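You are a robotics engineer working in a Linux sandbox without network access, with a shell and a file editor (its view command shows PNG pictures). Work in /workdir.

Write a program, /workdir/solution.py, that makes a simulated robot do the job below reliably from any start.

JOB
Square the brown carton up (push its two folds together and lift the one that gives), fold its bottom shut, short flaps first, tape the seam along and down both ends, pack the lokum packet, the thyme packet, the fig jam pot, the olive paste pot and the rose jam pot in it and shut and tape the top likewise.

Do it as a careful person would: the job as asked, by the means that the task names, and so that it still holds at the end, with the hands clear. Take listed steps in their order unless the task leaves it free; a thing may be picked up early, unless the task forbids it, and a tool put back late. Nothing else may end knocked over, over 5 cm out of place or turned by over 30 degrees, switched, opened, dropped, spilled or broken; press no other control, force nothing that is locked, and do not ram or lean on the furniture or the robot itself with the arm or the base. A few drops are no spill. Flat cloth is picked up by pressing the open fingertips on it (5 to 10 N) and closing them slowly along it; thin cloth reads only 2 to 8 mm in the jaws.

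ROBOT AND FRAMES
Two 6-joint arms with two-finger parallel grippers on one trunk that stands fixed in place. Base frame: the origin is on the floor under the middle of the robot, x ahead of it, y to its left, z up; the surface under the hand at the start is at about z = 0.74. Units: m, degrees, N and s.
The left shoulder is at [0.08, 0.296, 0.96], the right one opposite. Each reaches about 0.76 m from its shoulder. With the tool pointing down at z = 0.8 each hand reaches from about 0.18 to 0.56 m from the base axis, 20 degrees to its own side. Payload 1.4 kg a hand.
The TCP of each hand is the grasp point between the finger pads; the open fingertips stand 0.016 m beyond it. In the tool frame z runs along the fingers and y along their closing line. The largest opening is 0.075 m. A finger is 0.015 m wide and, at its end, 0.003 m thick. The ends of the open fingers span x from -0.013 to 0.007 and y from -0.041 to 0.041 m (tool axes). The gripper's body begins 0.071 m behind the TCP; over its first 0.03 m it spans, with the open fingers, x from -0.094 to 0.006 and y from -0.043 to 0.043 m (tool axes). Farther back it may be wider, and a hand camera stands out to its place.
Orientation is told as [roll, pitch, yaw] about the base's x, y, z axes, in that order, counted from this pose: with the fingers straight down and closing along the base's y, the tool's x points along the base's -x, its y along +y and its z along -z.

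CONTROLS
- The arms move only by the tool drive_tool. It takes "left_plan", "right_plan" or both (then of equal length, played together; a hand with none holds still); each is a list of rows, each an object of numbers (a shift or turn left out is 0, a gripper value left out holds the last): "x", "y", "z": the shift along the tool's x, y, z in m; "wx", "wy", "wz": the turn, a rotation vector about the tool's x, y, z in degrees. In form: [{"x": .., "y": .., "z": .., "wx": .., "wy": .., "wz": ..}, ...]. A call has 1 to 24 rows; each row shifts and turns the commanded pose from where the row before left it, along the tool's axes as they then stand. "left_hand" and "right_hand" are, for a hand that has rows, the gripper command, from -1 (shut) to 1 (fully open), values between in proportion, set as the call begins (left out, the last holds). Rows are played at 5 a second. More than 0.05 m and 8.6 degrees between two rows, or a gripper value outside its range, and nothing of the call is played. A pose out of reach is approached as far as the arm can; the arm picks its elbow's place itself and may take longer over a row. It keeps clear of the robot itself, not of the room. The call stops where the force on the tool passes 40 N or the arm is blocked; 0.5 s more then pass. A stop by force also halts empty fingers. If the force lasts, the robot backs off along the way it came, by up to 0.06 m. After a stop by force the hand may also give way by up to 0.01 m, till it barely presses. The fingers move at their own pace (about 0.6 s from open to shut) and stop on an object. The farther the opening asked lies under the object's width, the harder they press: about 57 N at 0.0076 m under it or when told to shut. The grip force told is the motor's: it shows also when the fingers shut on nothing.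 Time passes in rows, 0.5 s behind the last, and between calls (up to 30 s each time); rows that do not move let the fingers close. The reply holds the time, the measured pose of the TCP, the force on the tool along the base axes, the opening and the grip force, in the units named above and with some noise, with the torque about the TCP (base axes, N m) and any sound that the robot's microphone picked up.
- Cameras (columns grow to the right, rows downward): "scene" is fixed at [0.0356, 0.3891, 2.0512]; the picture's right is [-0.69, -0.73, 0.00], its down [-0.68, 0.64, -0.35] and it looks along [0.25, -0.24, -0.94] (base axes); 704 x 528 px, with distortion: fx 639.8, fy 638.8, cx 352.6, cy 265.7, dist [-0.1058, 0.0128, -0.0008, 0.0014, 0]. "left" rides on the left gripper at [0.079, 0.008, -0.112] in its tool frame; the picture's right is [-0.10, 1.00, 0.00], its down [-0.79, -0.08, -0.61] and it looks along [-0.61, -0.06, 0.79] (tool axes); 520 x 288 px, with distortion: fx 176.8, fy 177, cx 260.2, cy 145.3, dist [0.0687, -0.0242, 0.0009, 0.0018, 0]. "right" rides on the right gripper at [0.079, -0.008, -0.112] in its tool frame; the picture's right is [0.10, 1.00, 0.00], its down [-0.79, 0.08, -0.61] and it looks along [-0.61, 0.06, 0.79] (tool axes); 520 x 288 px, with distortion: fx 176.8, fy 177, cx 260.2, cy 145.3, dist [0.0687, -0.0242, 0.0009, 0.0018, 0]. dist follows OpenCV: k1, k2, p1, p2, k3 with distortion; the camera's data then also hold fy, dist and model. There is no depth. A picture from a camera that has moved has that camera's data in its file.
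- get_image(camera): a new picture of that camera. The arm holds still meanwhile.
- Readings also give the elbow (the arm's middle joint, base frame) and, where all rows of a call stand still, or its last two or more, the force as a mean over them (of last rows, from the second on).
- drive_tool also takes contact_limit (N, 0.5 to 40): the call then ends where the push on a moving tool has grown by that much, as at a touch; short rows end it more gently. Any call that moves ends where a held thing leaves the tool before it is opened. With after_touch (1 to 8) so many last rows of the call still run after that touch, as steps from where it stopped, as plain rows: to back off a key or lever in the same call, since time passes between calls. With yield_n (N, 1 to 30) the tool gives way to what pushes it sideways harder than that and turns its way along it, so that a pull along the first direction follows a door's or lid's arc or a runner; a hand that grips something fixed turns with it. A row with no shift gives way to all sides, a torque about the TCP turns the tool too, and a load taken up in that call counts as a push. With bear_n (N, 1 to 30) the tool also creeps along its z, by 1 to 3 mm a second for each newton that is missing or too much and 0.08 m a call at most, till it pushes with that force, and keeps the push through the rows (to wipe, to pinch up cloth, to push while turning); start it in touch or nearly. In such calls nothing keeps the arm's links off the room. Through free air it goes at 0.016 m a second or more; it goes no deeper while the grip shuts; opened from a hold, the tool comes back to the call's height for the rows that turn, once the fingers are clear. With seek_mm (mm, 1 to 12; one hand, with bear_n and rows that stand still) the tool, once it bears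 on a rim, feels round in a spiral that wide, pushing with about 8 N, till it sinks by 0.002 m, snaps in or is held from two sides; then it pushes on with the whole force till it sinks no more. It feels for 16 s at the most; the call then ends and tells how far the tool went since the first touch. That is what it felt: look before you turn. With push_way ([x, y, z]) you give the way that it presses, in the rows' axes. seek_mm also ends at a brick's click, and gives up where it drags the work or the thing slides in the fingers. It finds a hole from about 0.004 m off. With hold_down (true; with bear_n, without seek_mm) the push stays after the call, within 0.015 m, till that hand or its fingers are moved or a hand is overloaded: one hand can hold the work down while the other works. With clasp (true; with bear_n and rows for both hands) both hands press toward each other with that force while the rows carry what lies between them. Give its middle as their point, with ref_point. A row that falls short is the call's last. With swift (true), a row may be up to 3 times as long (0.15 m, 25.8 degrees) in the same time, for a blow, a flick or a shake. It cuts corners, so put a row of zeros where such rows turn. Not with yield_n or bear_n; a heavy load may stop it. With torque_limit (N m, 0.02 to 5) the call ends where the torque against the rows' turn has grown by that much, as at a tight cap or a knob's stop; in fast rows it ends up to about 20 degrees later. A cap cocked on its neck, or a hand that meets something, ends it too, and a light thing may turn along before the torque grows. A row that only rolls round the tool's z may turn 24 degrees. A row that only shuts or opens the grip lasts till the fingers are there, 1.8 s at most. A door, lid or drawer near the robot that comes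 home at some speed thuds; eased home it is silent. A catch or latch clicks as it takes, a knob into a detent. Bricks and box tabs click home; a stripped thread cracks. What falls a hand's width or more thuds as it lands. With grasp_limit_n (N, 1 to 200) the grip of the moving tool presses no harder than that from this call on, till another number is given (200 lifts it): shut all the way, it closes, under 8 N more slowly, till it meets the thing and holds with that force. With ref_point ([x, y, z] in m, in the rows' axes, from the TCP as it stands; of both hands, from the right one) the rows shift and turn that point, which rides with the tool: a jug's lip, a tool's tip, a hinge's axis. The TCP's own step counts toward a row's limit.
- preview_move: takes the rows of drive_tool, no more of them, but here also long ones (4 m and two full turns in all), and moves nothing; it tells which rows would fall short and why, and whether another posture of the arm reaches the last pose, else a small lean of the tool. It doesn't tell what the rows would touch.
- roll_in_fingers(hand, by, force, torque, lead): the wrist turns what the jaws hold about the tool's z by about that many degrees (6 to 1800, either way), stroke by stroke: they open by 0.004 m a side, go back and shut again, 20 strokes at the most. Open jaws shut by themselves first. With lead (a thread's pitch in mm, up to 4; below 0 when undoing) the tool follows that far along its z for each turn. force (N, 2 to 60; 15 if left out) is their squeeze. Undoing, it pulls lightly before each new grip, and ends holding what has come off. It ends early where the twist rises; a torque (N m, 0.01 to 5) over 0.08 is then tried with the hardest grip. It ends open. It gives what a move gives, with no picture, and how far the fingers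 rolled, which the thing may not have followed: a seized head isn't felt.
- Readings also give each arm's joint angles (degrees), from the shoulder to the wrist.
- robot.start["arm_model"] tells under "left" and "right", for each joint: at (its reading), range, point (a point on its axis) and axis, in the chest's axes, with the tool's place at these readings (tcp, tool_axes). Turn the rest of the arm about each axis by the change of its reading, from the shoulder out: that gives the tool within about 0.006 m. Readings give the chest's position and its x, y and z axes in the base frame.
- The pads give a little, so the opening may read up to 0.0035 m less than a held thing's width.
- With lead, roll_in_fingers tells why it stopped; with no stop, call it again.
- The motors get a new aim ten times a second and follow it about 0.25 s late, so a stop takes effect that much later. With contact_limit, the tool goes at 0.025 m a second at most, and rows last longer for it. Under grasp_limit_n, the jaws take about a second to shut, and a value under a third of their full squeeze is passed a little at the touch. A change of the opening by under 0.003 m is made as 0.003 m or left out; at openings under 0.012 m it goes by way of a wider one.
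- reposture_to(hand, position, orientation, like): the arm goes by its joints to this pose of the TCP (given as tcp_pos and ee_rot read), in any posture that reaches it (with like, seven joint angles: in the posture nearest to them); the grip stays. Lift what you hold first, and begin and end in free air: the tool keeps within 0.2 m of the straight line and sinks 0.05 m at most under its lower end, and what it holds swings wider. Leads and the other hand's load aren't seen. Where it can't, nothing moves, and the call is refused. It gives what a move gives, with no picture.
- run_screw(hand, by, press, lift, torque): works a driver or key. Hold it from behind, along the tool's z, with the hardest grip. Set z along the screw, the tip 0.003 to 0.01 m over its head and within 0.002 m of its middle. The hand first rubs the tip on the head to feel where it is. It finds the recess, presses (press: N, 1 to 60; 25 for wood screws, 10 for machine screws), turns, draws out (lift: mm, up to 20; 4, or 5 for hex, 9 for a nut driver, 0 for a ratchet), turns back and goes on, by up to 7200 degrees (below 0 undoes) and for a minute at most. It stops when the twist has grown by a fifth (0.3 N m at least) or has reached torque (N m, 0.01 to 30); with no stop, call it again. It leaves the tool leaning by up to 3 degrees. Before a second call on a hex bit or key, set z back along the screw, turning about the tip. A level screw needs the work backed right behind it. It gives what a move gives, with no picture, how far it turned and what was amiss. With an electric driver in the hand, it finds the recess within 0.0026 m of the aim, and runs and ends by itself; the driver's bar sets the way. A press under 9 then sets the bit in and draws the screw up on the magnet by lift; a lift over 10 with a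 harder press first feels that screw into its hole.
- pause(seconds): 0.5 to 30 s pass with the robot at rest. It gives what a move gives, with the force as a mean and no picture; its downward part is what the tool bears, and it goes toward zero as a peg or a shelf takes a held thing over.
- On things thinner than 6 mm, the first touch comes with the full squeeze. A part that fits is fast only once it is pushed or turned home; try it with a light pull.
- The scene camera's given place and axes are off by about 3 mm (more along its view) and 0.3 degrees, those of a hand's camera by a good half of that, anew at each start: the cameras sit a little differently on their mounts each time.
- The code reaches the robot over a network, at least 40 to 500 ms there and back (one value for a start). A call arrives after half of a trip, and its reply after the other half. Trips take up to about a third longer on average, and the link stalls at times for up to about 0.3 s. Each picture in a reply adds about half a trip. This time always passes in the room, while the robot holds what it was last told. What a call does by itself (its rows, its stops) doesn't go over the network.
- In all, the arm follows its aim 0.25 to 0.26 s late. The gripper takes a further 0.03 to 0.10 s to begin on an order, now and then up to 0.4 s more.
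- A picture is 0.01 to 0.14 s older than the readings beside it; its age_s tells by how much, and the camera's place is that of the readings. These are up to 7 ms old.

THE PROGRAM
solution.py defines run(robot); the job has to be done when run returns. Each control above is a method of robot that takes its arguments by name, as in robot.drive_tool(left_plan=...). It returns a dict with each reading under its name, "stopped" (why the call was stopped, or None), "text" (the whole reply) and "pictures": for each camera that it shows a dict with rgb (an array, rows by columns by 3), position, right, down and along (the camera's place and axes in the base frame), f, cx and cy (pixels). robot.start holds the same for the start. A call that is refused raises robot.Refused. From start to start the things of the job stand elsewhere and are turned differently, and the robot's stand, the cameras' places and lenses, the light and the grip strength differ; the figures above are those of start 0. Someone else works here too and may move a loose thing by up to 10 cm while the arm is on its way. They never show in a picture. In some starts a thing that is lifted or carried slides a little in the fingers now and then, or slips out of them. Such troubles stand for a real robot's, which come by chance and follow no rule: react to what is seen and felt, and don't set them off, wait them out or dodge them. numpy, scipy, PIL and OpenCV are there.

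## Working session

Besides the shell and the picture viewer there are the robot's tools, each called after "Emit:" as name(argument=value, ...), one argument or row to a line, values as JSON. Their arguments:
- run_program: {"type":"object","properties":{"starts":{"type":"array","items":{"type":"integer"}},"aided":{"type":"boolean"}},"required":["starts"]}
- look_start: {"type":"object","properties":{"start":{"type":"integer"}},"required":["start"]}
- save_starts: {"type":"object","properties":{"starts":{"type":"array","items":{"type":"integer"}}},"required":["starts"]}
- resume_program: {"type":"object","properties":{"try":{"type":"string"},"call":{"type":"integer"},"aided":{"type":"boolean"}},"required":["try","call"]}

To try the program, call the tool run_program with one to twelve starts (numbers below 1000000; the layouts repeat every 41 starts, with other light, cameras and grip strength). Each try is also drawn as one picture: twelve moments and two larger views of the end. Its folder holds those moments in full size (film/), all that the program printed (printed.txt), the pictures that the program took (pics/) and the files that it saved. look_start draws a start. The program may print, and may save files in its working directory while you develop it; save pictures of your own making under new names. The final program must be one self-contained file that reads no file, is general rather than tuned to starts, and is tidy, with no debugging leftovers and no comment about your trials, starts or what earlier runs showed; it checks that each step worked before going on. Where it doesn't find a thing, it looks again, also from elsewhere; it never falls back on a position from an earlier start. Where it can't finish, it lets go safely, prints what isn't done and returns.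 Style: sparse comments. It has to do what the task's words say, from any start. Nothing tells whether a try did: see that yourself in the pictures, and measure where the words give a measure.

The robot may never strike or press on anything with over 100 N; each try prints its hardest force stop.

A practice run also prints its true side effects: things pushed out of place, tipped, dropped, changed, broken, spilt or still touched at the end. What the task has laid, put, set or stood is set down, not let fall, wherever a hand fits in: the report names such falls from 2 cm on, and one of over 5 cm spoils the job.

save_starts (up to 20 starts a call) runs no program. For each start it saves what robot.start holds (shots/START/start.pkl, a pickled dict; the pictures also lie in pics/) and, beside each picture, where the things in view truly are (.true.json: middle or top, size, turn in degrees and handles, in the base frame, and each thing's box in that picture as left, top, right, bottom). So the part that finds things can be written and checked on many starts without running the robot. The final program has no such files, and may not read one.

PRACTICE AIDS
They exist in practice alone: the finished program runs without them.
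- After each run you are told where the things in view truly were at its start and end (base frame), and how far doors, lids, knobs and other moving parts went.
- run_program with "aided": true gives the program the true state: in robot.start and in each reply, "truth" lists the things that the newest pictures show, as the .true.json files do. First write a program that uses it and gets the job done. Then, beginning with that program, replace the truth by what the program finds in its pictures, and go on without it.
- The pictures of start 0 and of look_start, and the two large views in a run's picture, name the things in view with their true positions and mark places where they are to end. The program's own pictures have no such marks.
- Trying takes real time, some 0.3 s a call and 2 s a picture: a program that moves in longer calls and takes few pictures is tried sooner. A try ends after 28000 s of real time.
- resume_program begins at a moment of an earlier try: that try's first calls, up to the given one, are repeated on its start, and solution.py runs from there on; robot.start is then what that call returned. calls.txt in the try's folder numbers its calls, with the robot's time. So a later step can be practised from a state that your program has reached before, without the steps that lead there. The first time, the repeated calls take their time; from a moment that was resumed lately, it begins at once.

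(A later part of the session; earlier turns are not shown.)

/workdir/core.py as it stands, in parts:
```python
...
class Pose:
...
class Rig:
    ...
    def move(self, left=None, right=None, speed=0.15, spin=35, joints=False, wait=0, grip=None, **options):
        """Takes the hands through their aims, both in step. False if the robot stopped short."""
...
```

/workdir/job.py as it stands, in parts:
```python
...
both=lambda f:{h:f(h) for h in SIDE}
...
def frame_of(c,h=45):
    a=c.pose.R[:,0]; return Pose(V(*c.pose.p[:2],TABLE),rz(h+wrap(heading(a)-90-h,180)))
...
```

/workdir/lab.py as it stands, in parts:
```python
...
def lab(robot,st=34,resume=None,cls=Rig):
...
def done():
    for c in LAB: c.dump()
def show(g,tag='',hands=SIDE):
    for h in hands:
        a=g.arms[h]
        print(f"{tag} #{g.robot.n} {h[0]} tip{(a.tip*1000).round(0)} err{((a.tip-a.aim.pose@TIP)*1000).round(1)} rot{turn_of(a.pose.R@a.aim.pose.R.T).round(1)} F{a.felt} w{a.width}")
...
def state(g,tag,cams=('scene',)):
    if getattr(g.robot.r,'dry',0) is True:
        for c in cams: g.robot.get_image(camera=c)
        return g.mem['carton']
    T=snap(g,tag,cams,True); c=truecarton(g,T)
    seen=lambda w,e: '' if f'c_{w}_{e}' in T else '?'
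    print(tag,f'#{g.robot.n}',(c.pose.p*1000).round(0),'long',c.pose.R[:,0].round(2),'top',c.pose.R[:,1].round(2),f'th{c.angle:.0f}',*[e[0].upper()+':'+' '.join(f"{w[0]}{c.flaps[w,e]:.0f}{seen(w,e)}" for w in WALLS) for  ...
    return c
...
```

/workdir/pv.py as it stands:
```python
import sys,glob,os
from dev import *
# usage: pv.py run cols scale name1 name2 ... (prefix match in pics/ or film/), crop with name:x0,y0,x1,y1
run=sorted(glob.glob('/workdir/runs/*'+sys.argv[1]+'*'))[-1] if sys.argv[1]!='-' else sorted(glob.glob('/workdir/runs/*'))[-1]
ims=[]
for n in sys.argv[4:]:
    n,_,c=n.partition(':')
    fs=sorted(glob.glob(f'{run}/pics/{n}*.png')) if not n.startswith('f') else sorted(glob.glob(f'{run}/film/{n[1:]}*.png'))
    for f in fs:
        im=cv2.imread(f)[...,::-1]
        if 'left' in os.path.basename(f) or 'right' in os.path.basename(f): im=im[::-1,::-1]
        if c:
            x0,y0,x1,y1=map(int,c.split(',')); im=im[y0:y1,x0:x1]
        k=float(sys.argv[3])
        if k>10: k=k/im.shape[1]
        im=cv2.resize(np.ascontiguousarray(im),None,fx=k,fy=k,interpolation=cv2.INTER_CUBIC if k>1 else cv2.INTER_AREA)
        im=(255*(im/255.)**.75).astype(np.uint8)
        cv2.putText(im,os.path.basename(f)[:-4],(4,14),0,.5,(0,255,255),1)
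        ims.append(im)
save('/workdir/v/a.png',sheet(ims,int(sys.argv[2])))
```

Emit:
resume_program(
  try="046_start34",
  call=261,
  aided=true,
)

```text
start 34: the program crashed; ended at 561 s after 31 calls; force stops 0; side effects: w carton left top is still touched; w carton back top is still touched; w carton front top is still touched; picture: runs/047_start34/film.png
truly, at the start (base frame, m): brown carton middle [0.444, -0.048, 0.742], turned -100.0 degrees; lokum packet middle [0.545, 0.395, 0.759], turned -77.0 degrees; brown carton inside top [0.4, -0.04, 0.813], turned -100.0 degrees; thyme packet middle [0.571, 0.278, 0.761], turned -77.0 degrees; fig jam pot middle [0.614, 0.441, 0.765], turned -77.0 degrees; olive paste pot middle [0.632, 0.363, 0.765], turned -77.0 degrees; rose jam pot middle [0.649, 0.285, 0.765], turned -77.0 degrees; brown carton left bottom flap middle [0.368, -0.004, 0.748], turned to 0.0 degrees (shut 90.0, open 0.0); brown carton front bottom flap middle [0.359, -0.033, 0.742], turned to 0.0 degrees (shut 90.0, open 0.0); brown carton back bottom flap middle [0.334, -0.171, 0.751], turned to 0.0 degrees (shut 90.0, open 0.0); brown carton left wall middle [0.449, -0.019, 0.748], turned to 2.0 degrees (shut 90.0, open 0.0); brown carton back wall middle [0.419, -0.186, 0.751], turned to 178.0 degrees (shut 90.0, open 0.0); brown carton left top flap middle [0.53, -0.033, 0.748], turned to 0.0 degrees (shut 90.0, open 0.0); brown carton front top flap middle [0.529, -0.063, 0.742], turned to 0.0 degrees (shut 90.0, open 0.0); brown carton back top flap middle [0.504, -0.201, 0.751], turned to 0.0 degrees (shut 90.0, open 0.0)
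truly, at the end (base frame, m): brown carton middle [0.497, -0.174, 0.844], turned 152.0 degrees; lokum packet middle [0.545, 0.395, 0.759], turned -77.0 degrees; brown carton inside top [0.426, -0.129, 0.849], turned 152.0 degrees; thyme packet middle [0.571, 0.278, 0.761], turned -77.0 degrees; fig jam pot middle [0.614, 0.441, 0.765], turned -77.0 degrees; olive paste pot middle [0.632, 0.363, 0.765], turned -77.0 degrees; rose jam pot middle [0.649, 0.285, 0.765], turned -77.0 degrees; brown carton back wall middle [0.353, -0.173, 0.845], turned to 92.8 degrees (shut 90.0, open 0.0); brown carton back bottom flap middle [0.389, -0.122, 0.844], turned to 90.3 degrees (shut 90.0, open 0.0); brown carton right wall middle [0.42, -0.171, 0.743], turned to 87.2 degrees (shut 90.0, open 0.0); brown carton back top flap middle [0.352, -0.259, 0.843], turned to -1.5 degrees (shut 90.0, open 0.0); brown carton right bottom flap middle [0.421, -0.125, 0.78], turned to 90.0 degrees (shut 90.0, open 0.0); brown carton right top flap middle [0.42, -0.253, 0.742], turned to 1.4 degrees (shut 90.0, open 0.0); brown carton front bottom flap middle [0.462, -0.123, 0.847], turned to 90.2 degrees (shut 90.0, open 0.0); brown carton front top flap middle [0.482, -0.257, 0.843], turned to 24.6 degrees (shut 90.0, open 0.0); brown carton left bottom flap middle [0.43, -0.129, 0.912], turned to 91.3 degrees (shut 90.0, open 0.0)
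truly, parts that move: brown carton left bottom flap turns from 90 (shut) to 0 (open) degrees: 0 at the start, 0 to 92.5 on the way, 91.3 at the end; brown carton front bottom flap turns from 90 (shut) to 0 (open) degrees: 0 at the start, 0 to 90.3 on the way, 90.2 at the end; brown carton back bottom flap turns from 90 (shut) to 0 (open) degrees: 0 at the start, 0 to 90.4 on the way, 90.3 at the end; brown carton left wall turns from 90 (shut) to 0 (open) degrees: 2 at the start, 2 to 87.2 on the way, 87.2 at the end; brown carton back wall turns from 90 (shut) to 0 (open) degrees: 178 at the start, 92.8 to 178 on the way, 92.8 at the end; brown carton left top flap turns from 90 (shut) to 0 (open) degrees: 0 at the start, -0.1 to 1.6 on the way, 1.6 at the end; brown carton front top flap turns from 90 (shut) to 0 (open) degrees: 0 at the start, 0 to 24.6 on the way, 24.6 at the end; brown carton back top flap turns from 90 (shut) to 0 (open) degrees: 0 at the start, -1.5 to 8.7 on the way, -1.5 at the end
a #267 [427. -91. 861.] long [ 0.85 -0.52 -0.  ] top [-0.  0. -1.] th87 B:f90 r90 b90 l92 T:f-1? r-0? b-0 l-0 
left (15, 35, -1) 24
right (60, 22, 1) 5
 #274 l tip[464. -34. 861.] err[-8.7 -6.6  0.2] rot[-0.2  0.8 -1.8] F[ 5.1  5.2 -2.6] w0.0448
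 #274 r tip[ 387. -154.  861.] err[-3.   2.6  4.2] rot[ 0.7 -0.4  0.7] F[-5.2 -7.1  1. ] w0.0448
t0 #275 [424. -94. 861.] long [ 0.85 -0.52 -0.  ] top [ 0.  0. -1.] th87 B:f90 r90 b90 l92 T:f-1? r-0? b-0 l-0 
 #276 l tip[427. -38. 920.] err[ -6.6 -24.   34.4] rot[-7.5 -1.4 -3.8] F[-7.1  3.1  2.7] w0.0448
 #276 r tip[ 411. -154.  914.] err[ 8.5  9.9 26.5] rot[ 4.4 -1.7 -2.9] F[-1.4 -1.4  5.3] w0.0448
t1 #277 [398. -78. 861.] long [ 1. -0. -0.] top [-0.  0. -1.] th87 B:f90 r90 b90 l92 T:f-1? r-0? b5 l-0 
t2 #279 [398. -67. 861.] long [ 1.   -0.01  0.  ] top [ 0. -0. -1.] th87 B:f90 r90 b90 l92 T:f-1? r-0? b9 l-0 
left (30, 35, 1) -6
right (60, 35, 1) 18
 #284 l tip[407.   9. 843.] err[ 3.2 -2.   2.7] rot[-0.3 -0.2  0.6] F[-0.9  5.9  1.1] w0.0451
 #284 r tip[ 387. -141.  836.] err[-12.9   4.1  -2.5] rot[0.3 2.3 0.5] F[ 1.3 -5.4 -2.1] w0.0448
t0 #285 [348. -59. 880.] long [0.99 0.   0.12] top [ 0.05 -0.93 -0.37] th87 B:f90 r90 b90 l92 T:f-1? r-0 b1 l-0 
 #286 l tip[444. -40. 838.] err[ -3.7 -23.6   4.2] rot[-3.6 -3.5 -1.7] F[-15.9   2.8   0.7] w0.0448
 #286 r tip[ 392. -145.  849.] err[ 5.  15.  12.5] rot[ 4.4 -3.  -0. ] F[-6.5  4.4  1.7] w0.0448
t1 #287 [ 441. -135.  866.] long [-0.37 -0.2  -0.91] top [-0.15 -0.95  0.27] th87 B:f90 r90? b90 l92 T:f-1? r-0? b-1 l-0 
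  TXT# 288 the right forearm leant on something, up to 5 N
t2 #289 [ 425. -173.  844.] long [-0.05  0.02 -1.  ] top [-0.01 -1.   -0.02] th87 B:f90 r90? b90 l91 T:f-1? r-0? b-2 l2 
Traceback (most recent call last):
  File "solution.py", line 14, in run
    for h in SIDE: travel(g,h,tip_at(V(.36,.3*SIDE[h],.98),leaning(0,30)),.075,gun=False)
                   ~~~~~~^^^^^^^^^^^^^^^^^^^^^^^^^^^^^^^^^^^^^^^^^^^^^^^^^^^^^^^^^^^^^^^^
  File "/workdir/lab.py", line 116, in travel
    way=find_way(a,solve(h,a.aim.pose)[0],solve(h,goal)[0],space(g,h,**k),balls)
  File "/workdir/plan.py", line 91, in find_way
    raise Trouble(f'the {arm.hand} arm finds no free way')
core.Trouble: the right arm finds no free way
```

```bash
cd /workdir; python pv.py - 4 380 f0:330,60,650,380 sz_scene:330,60,650,380
```

```text
(no output)
```

View /workdir/v/a.png

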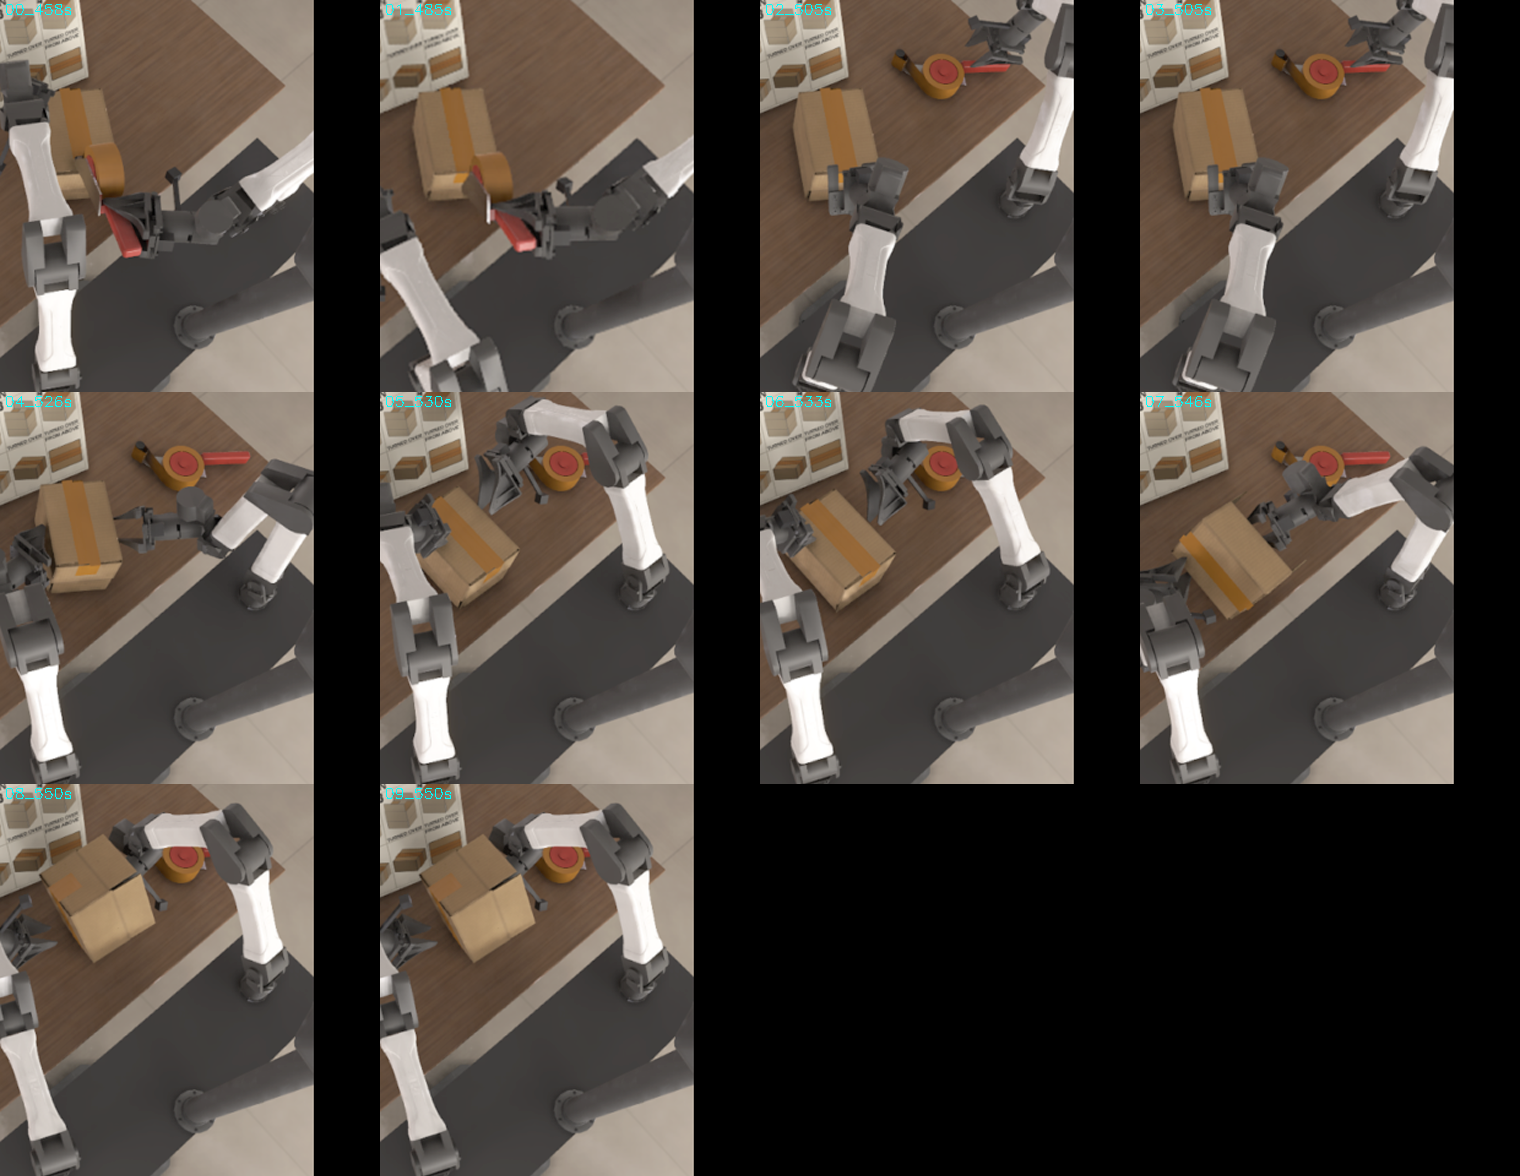

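```bash
cd /workdir
cat > solution.py <<'E'
import sys
sys.path.insert(0,'/workdir')
from job import *
def run(robot):
    g=lab(robot,resume=('047',274)); c=g.mem['carton']; W=frame_of(c)
    A={h:g.arms[h].aim for h in SIDE}; C=Pose(W.p+.122*Z,W.R@rz(-90))
    def at(h,z,phi,f):
        M=(C+z*Z)@Pose(R=ry(phi))@C.inv(); return Aim(M@A[h].pose,A[h].force*f/8,A[h].at)
    for z,phi,f in ((.02,0,8),(.04,0,8),(.005,0,14),(.04,0,14),(.05,15,14),(.06,30,14),(.06,50,14)):
        g.move(**both(lambda h:at(h,z,phi,f)),speed=.06,spin=20,wait=1); show(g); state(g,f't{phi}_{f}_{int(z*1000)}')
    done()
E
python dry.py | grep -v '^ *#'
```

```text
dry time 10.9
```

Emit:
resume_program(
  try="047_start34",
  call=274,
  aided=true,
)

```text
start 34: the program ran to its end; ended at 536 s after 14 calls; force stops 0; side effects: w carton is still touched; w carton back is still touched; w carton back bottom is still touched; picture: runs/048_start34/film.png
truly, at the start (base frame, m): brown carton middle [0.444, -0.048, 0.742], turned -100.0 degrees; lokum packet middle [0.545, 0.395, 0.759], turned -77.0 degrees; brown carton inside top [0.4, -0.04, 0.813], turned -100.0 degrees; thyme packet middle [0.571, 0.278, 0.761], turned -77.0 degrees; fig jam pot middle [0.614, 0.441, 0.765], turned -77.0 degrees; olive paste pot middle [0.632, 0.363, 0.765], turned -77.0 degrees; rose jam pot middle [0.649, 0.285, 0.765], turned -77.0 degrees; brown carton left bottom flap middle [0.368, -0.004, 0.748], turned to 0.0 degrees (shut 90.0, open 0.0); brown carton front bottom flap middle [0.359, -0.033, 0.742], turned to 0.0 degrees (shut 90.0, open 0.0); brown carton back bottom flap middle [0.334, -0.171, 0.751], turned to 0.0 degrees (shut 90.0, open 0.0); brown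 carton left wall middle [0.449, -0.019, 0.748], turned to 2.0 degrees (shut 90.0, open 0.0); brown carton back wall middle [0.419, -0.186, 0.751], turned to 178.0 degrees (shut 90.0, open 0.0); brown carton left top flap middle [0.53, -0.033, 0.748], turned to 0.0 degrees (shut 90.0, open 0.0); brown carton front top flap middle [0.529, -0.063, 0.742], turned to 0.0 degrees (shut 90.0, open 0.0); brown carton back top flap middle [0.504, -0.201, 0.751], turned to 0.0 degrees (shut 90.0, open 0.0)
truly, at the end (base frame, m): brown carton middle [0.355, -0.142, 0.904], turned -27.0 degrees; lokum packet middle [0.545, 0.395, 0.759], turned -77.0 degrees; brown carton inside top [0.393, -0.07, 0.928], turned -27.0 degrees; thyme packet middle [0.571, 0.278, 0.761], turned -77.0 degrees; fig jam pot middle [0.614, 0.441, 0.765], turned -77.0 degrees; olive paste pot middle [0.632, 0.363, 0.765], turned -77.0 degrees; rose jam pot middle [0.649, 0.285, 0.765], turned -77.0 degrees; brown carton back bottom flap middle [0.415, -0.04, 0.923], turned to 90.3 degrees (shut 90.0, open 0.0); brown carton back wall middle [0.42, -0.019, 0.865], turned to 92.7 degrees (shut 90.0, open 0.0); brown carton front bottom flap middle [0.38, -0.1, 0.943], turned to 90.3 degrees (shut 90.0, open 0.0); brown carton right bottom flap middle [0.456, -0.099, 0.923], turned to 90.0 degrees (shut 90.0, open 0.0); brown carton right wall middle [0.478, -0.126, 0.876], turned to 87.3 degrees (shut 90.0, open 0.0); brown carton front top flap middle [0.338, -0.159, 0.821], turned to 0.6 degrees (shut 90.0, open 0.0); brown carton left bottom flap middle [0.337, -0.043, 0.935], turned to 91.9 degrees (shut 90.0, open 0.0); brown carton back top flap middle [0.402, -0.038, 0.783], turned to 1.6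 degrees (shut 90.0, open 0.0); brown carton left wall middle [0.297, -0.035, 0.894], turned to 87.3 degrees (shut 90.0, open 0.0)
truly, parts that move: brown carton left bottom flap turns from 90 (shut) to 0 (open) degrees: 0 at the start, 0 to 92.5 on the way, 91.9 at the end; brown carton front bottom flap turns from 90 (shut) to 0 (open) degrees: 0 at the start, 0 to 90.3 on the way, 90.3 at the end; brown carton back bottom flap turns from 90 (shut) to 0 (open) degrees: 0 at the start, 0 to 90.4 on the way, 90.3 at the end; brown carton left wall turns from 90 (shut) to 0 (open) degrees: 2 at the start, 2 to 87.3 on the way, 87.3 at the end; brown carton back wall turns from 90 (shut) to 0 (open) degrees: 178 at the start, 92.7 to 178 on the way, 92.7 at the end; brown carton left top flap turns from 90 (shut) to 0 (open) degrees: 0 at the start, -0.1 to 0 on the way, -0.1 at the end; brown carton front top flap turns from 90 (shut) to 0 (open) degrees: 0 at the start, 0 to 0.7 on the way, 0.6 at the end; brown carton back top flap turns from 90 (shut) to 0 (open) degrees: 0 at the start, 0 to 1.6 on the way, 1.6 at the end
 #275 l tip[462. -32. 872.] err[-10.4  -4.9  -9. ] rot[ 0.4  2.6 -1.6] F[ 5.7  4.  -4.2] w0.0448
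 #275 r tip[ 387. -154.  882.] err[-3.6  2.6  5.6] rot[ 0.6 -0.1  0.6] F[-3.5 -6.4 -5. ] w0.0448
t0_8_20 #276 [421. -93. 872.] long [ 0.85 -0.53 -0.03] top [-0.03  0.01 -1.  ] th87 B:f90 r90 b90 l92 T:f-1? r-0? b-0 l-0 
 #277 l tip[462. -32. 892.] err[-10.5  -5.   -8.3] rot[ 0.4  2.4 -1.7] F[ 5.6  3.4 -3.7] w0.0448
 #277 r tip[ 386. -154.  902.] err[-4.6  3.   5.5] rot[ 0.7 -0.3  0.7] F[-2.9 -6.2 -4.7] w0.0448
t0_8_40 #278 [420. -93. 892.] long [ 0.85 -0.52 -0.03] top [-0.03  0.01 -1.  ] th87 B:f90 r90 b90 l92 T:f-1? r-0? b-0 l-0 
 #279 l tip[462. -35. 864.] err[-11.   -7.9  -2. ] rot[ 0.   1.6 -2.1] F[ 1.  11.9  3.6] w0.0448
 #279 r tip[ 387. -154.  866.] err[-2.8  2.8  4.6] rot[ 0.7 -0.4  0.4] F[-4.6 -9.5  2. ] w0.0448
t0_14_5 #280 [421. -93. 863.] long [ 0.85 -0.53 -0.01] top [-0.01  0.01 -1.  ] th87 B:f90 r90 b90 l92 T:f-1? r-0? b-0 l-0 
 #281 l tip[460. -36. 894.] err[-12.7  -8.1  -6.3] rot[ 0.2  1.9 -2.2] F[ 9.8  8.5 -3.3] w0.0448
 #281 r tip[ 386. -154.  901.] err[-3.9  2.9  4.6] rot[ 0.7 -0.7  0.5] F[ -7.7 -10.1  -4.1] w0.0448
t0_14_40 #282 [420. -93. 892.] long [ 0.85 -0.53 -0.02] top [-0.01  0.02 -1.  ] th87 B:f90 r90 b90 l92 T:f-1? r-0? b-0 l-0 
 #283 l tip[459. -33. 905.] err[-13.5  -6.   -4.5] rot[-0.4  1.9 -2.6] F[ 5.3  9.9 -2.9] w0.0448
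 #283 r tip[ 385. -154.  911.] err[-3.5  1.9  5.6] rot[ 0.6 -0.7  0.5] F[-7.7 -7.8 -4.2] w0.0448
t15_14_50 #284 [418. -90. 901.] long [ 0.83 -0.49 -0.27] top [-0.23  0.16 -0.96] th87 B:f90 r90? b90 l92 T:f1 r-0? b-0 l-0 
 #285 l tip[457. -30. 907.] err[-14.3  -3.3 -11.3] rot[ 0.8  2.2 -1.4] F[ 6.3 12.1 -2.1] w0.0451
 #285 r tip[ 390. -148.  935.] err[ 2.7  7.4 19.8] rot[ 1.6 -4.3  2.2] F[-9.5 -9.3  1.2] w0.0448
t30_14_60 #286 [388. -77. 875.] long [ 0.87 -0.5  -0.  ] top [-0.12 -0.2  -0.97] th87 B:f90 r90 b90 l92 T:f1? r-0? b1 l-0 
 #287 l tip[454. -29. 908.] err[-15.6  -3.7  -9.1] rot[ 0.6  1.9 -1.7] F[-1.3 12.4 -3.2] w0.0451
 #287 r tip[ 400. -153.  941.] err[14.1  1.4 25.2] rot[ 0.5 -8.   1.3] F[-7.8 -8.7  2. ] w0.0448
t50_14_60 #288 [387. -80. 885.] long [ 0.89 -0.45 -0.09] top [-0.2  -0.2  -0.96] th87 B:f90 r90 b90 l92 T:f1 r-0? b2 l-0?
```

```bash
cd /workdir; python pv.py - 3 500 st0_14_40:360,150,560,340 st15:360,150,560,340 st30:360,150,560,340; cat runs/048*/calls.txt | tail -14 | tr '\n' ';'
```

```text
275 526.6 s drive_tool;276 526.7 s get_image;277 528.0 s drive_tool;278 528.0 s get_image;279 529.5 s drive_tool;280 529.5 s get_image;281 531.0 s drive_tool;282 531.1 s get_image;283 532.7 s drive_tool;284 532.8 s get_image;285 534.4 s drive_tool;286 534.5 s get_image;287 536.3 s drive_tool;288 536.4 s get_image;
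```

View /workdir/v/a.png

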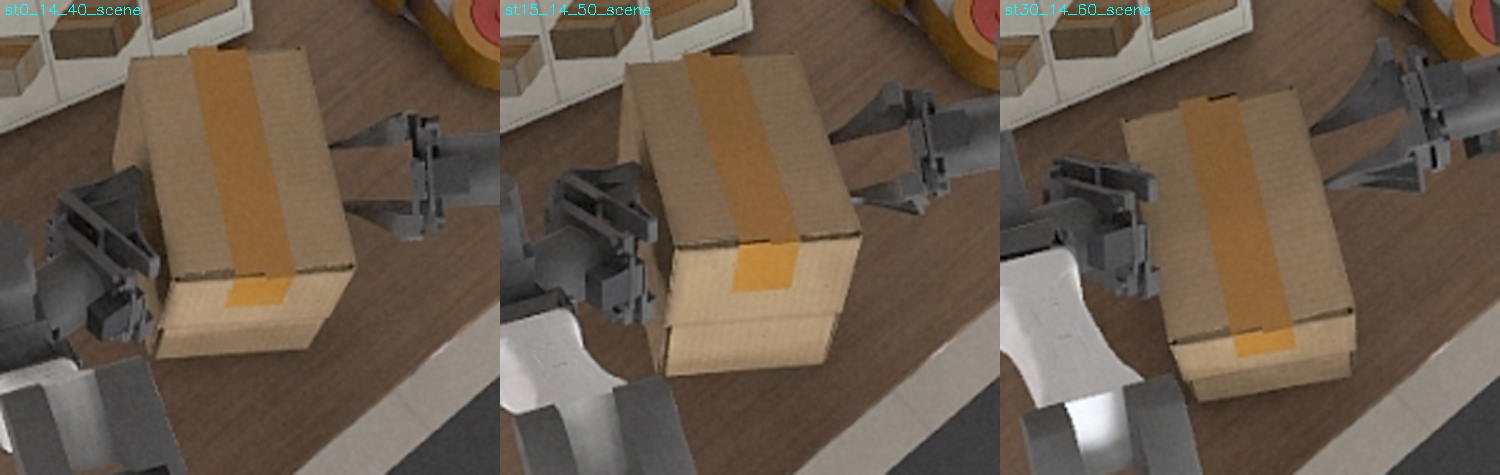

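```bash
cd /workdir; ls; wc -l *.py
```

```text
__pycache__
base.py
carton.py
core.py
dev.py
dry.py
fitflat.py
job.py
kin.py
lab.py
pics
plan.py
poseerr.pkl
pv.py
runs
shots
solution.py
start0
t.py
truecam.py
v
  140 base.py
   31 carton.py
  304 core.py
   32 dev.py
   35 dry.py
   63 fitflat.py
  323 job.py
   26 kin.py
  118 lab.py
   91 plan.py
   20 pv.py
   11 solution.py
   27 t.py
   25 truecam.py
 1246 total
```

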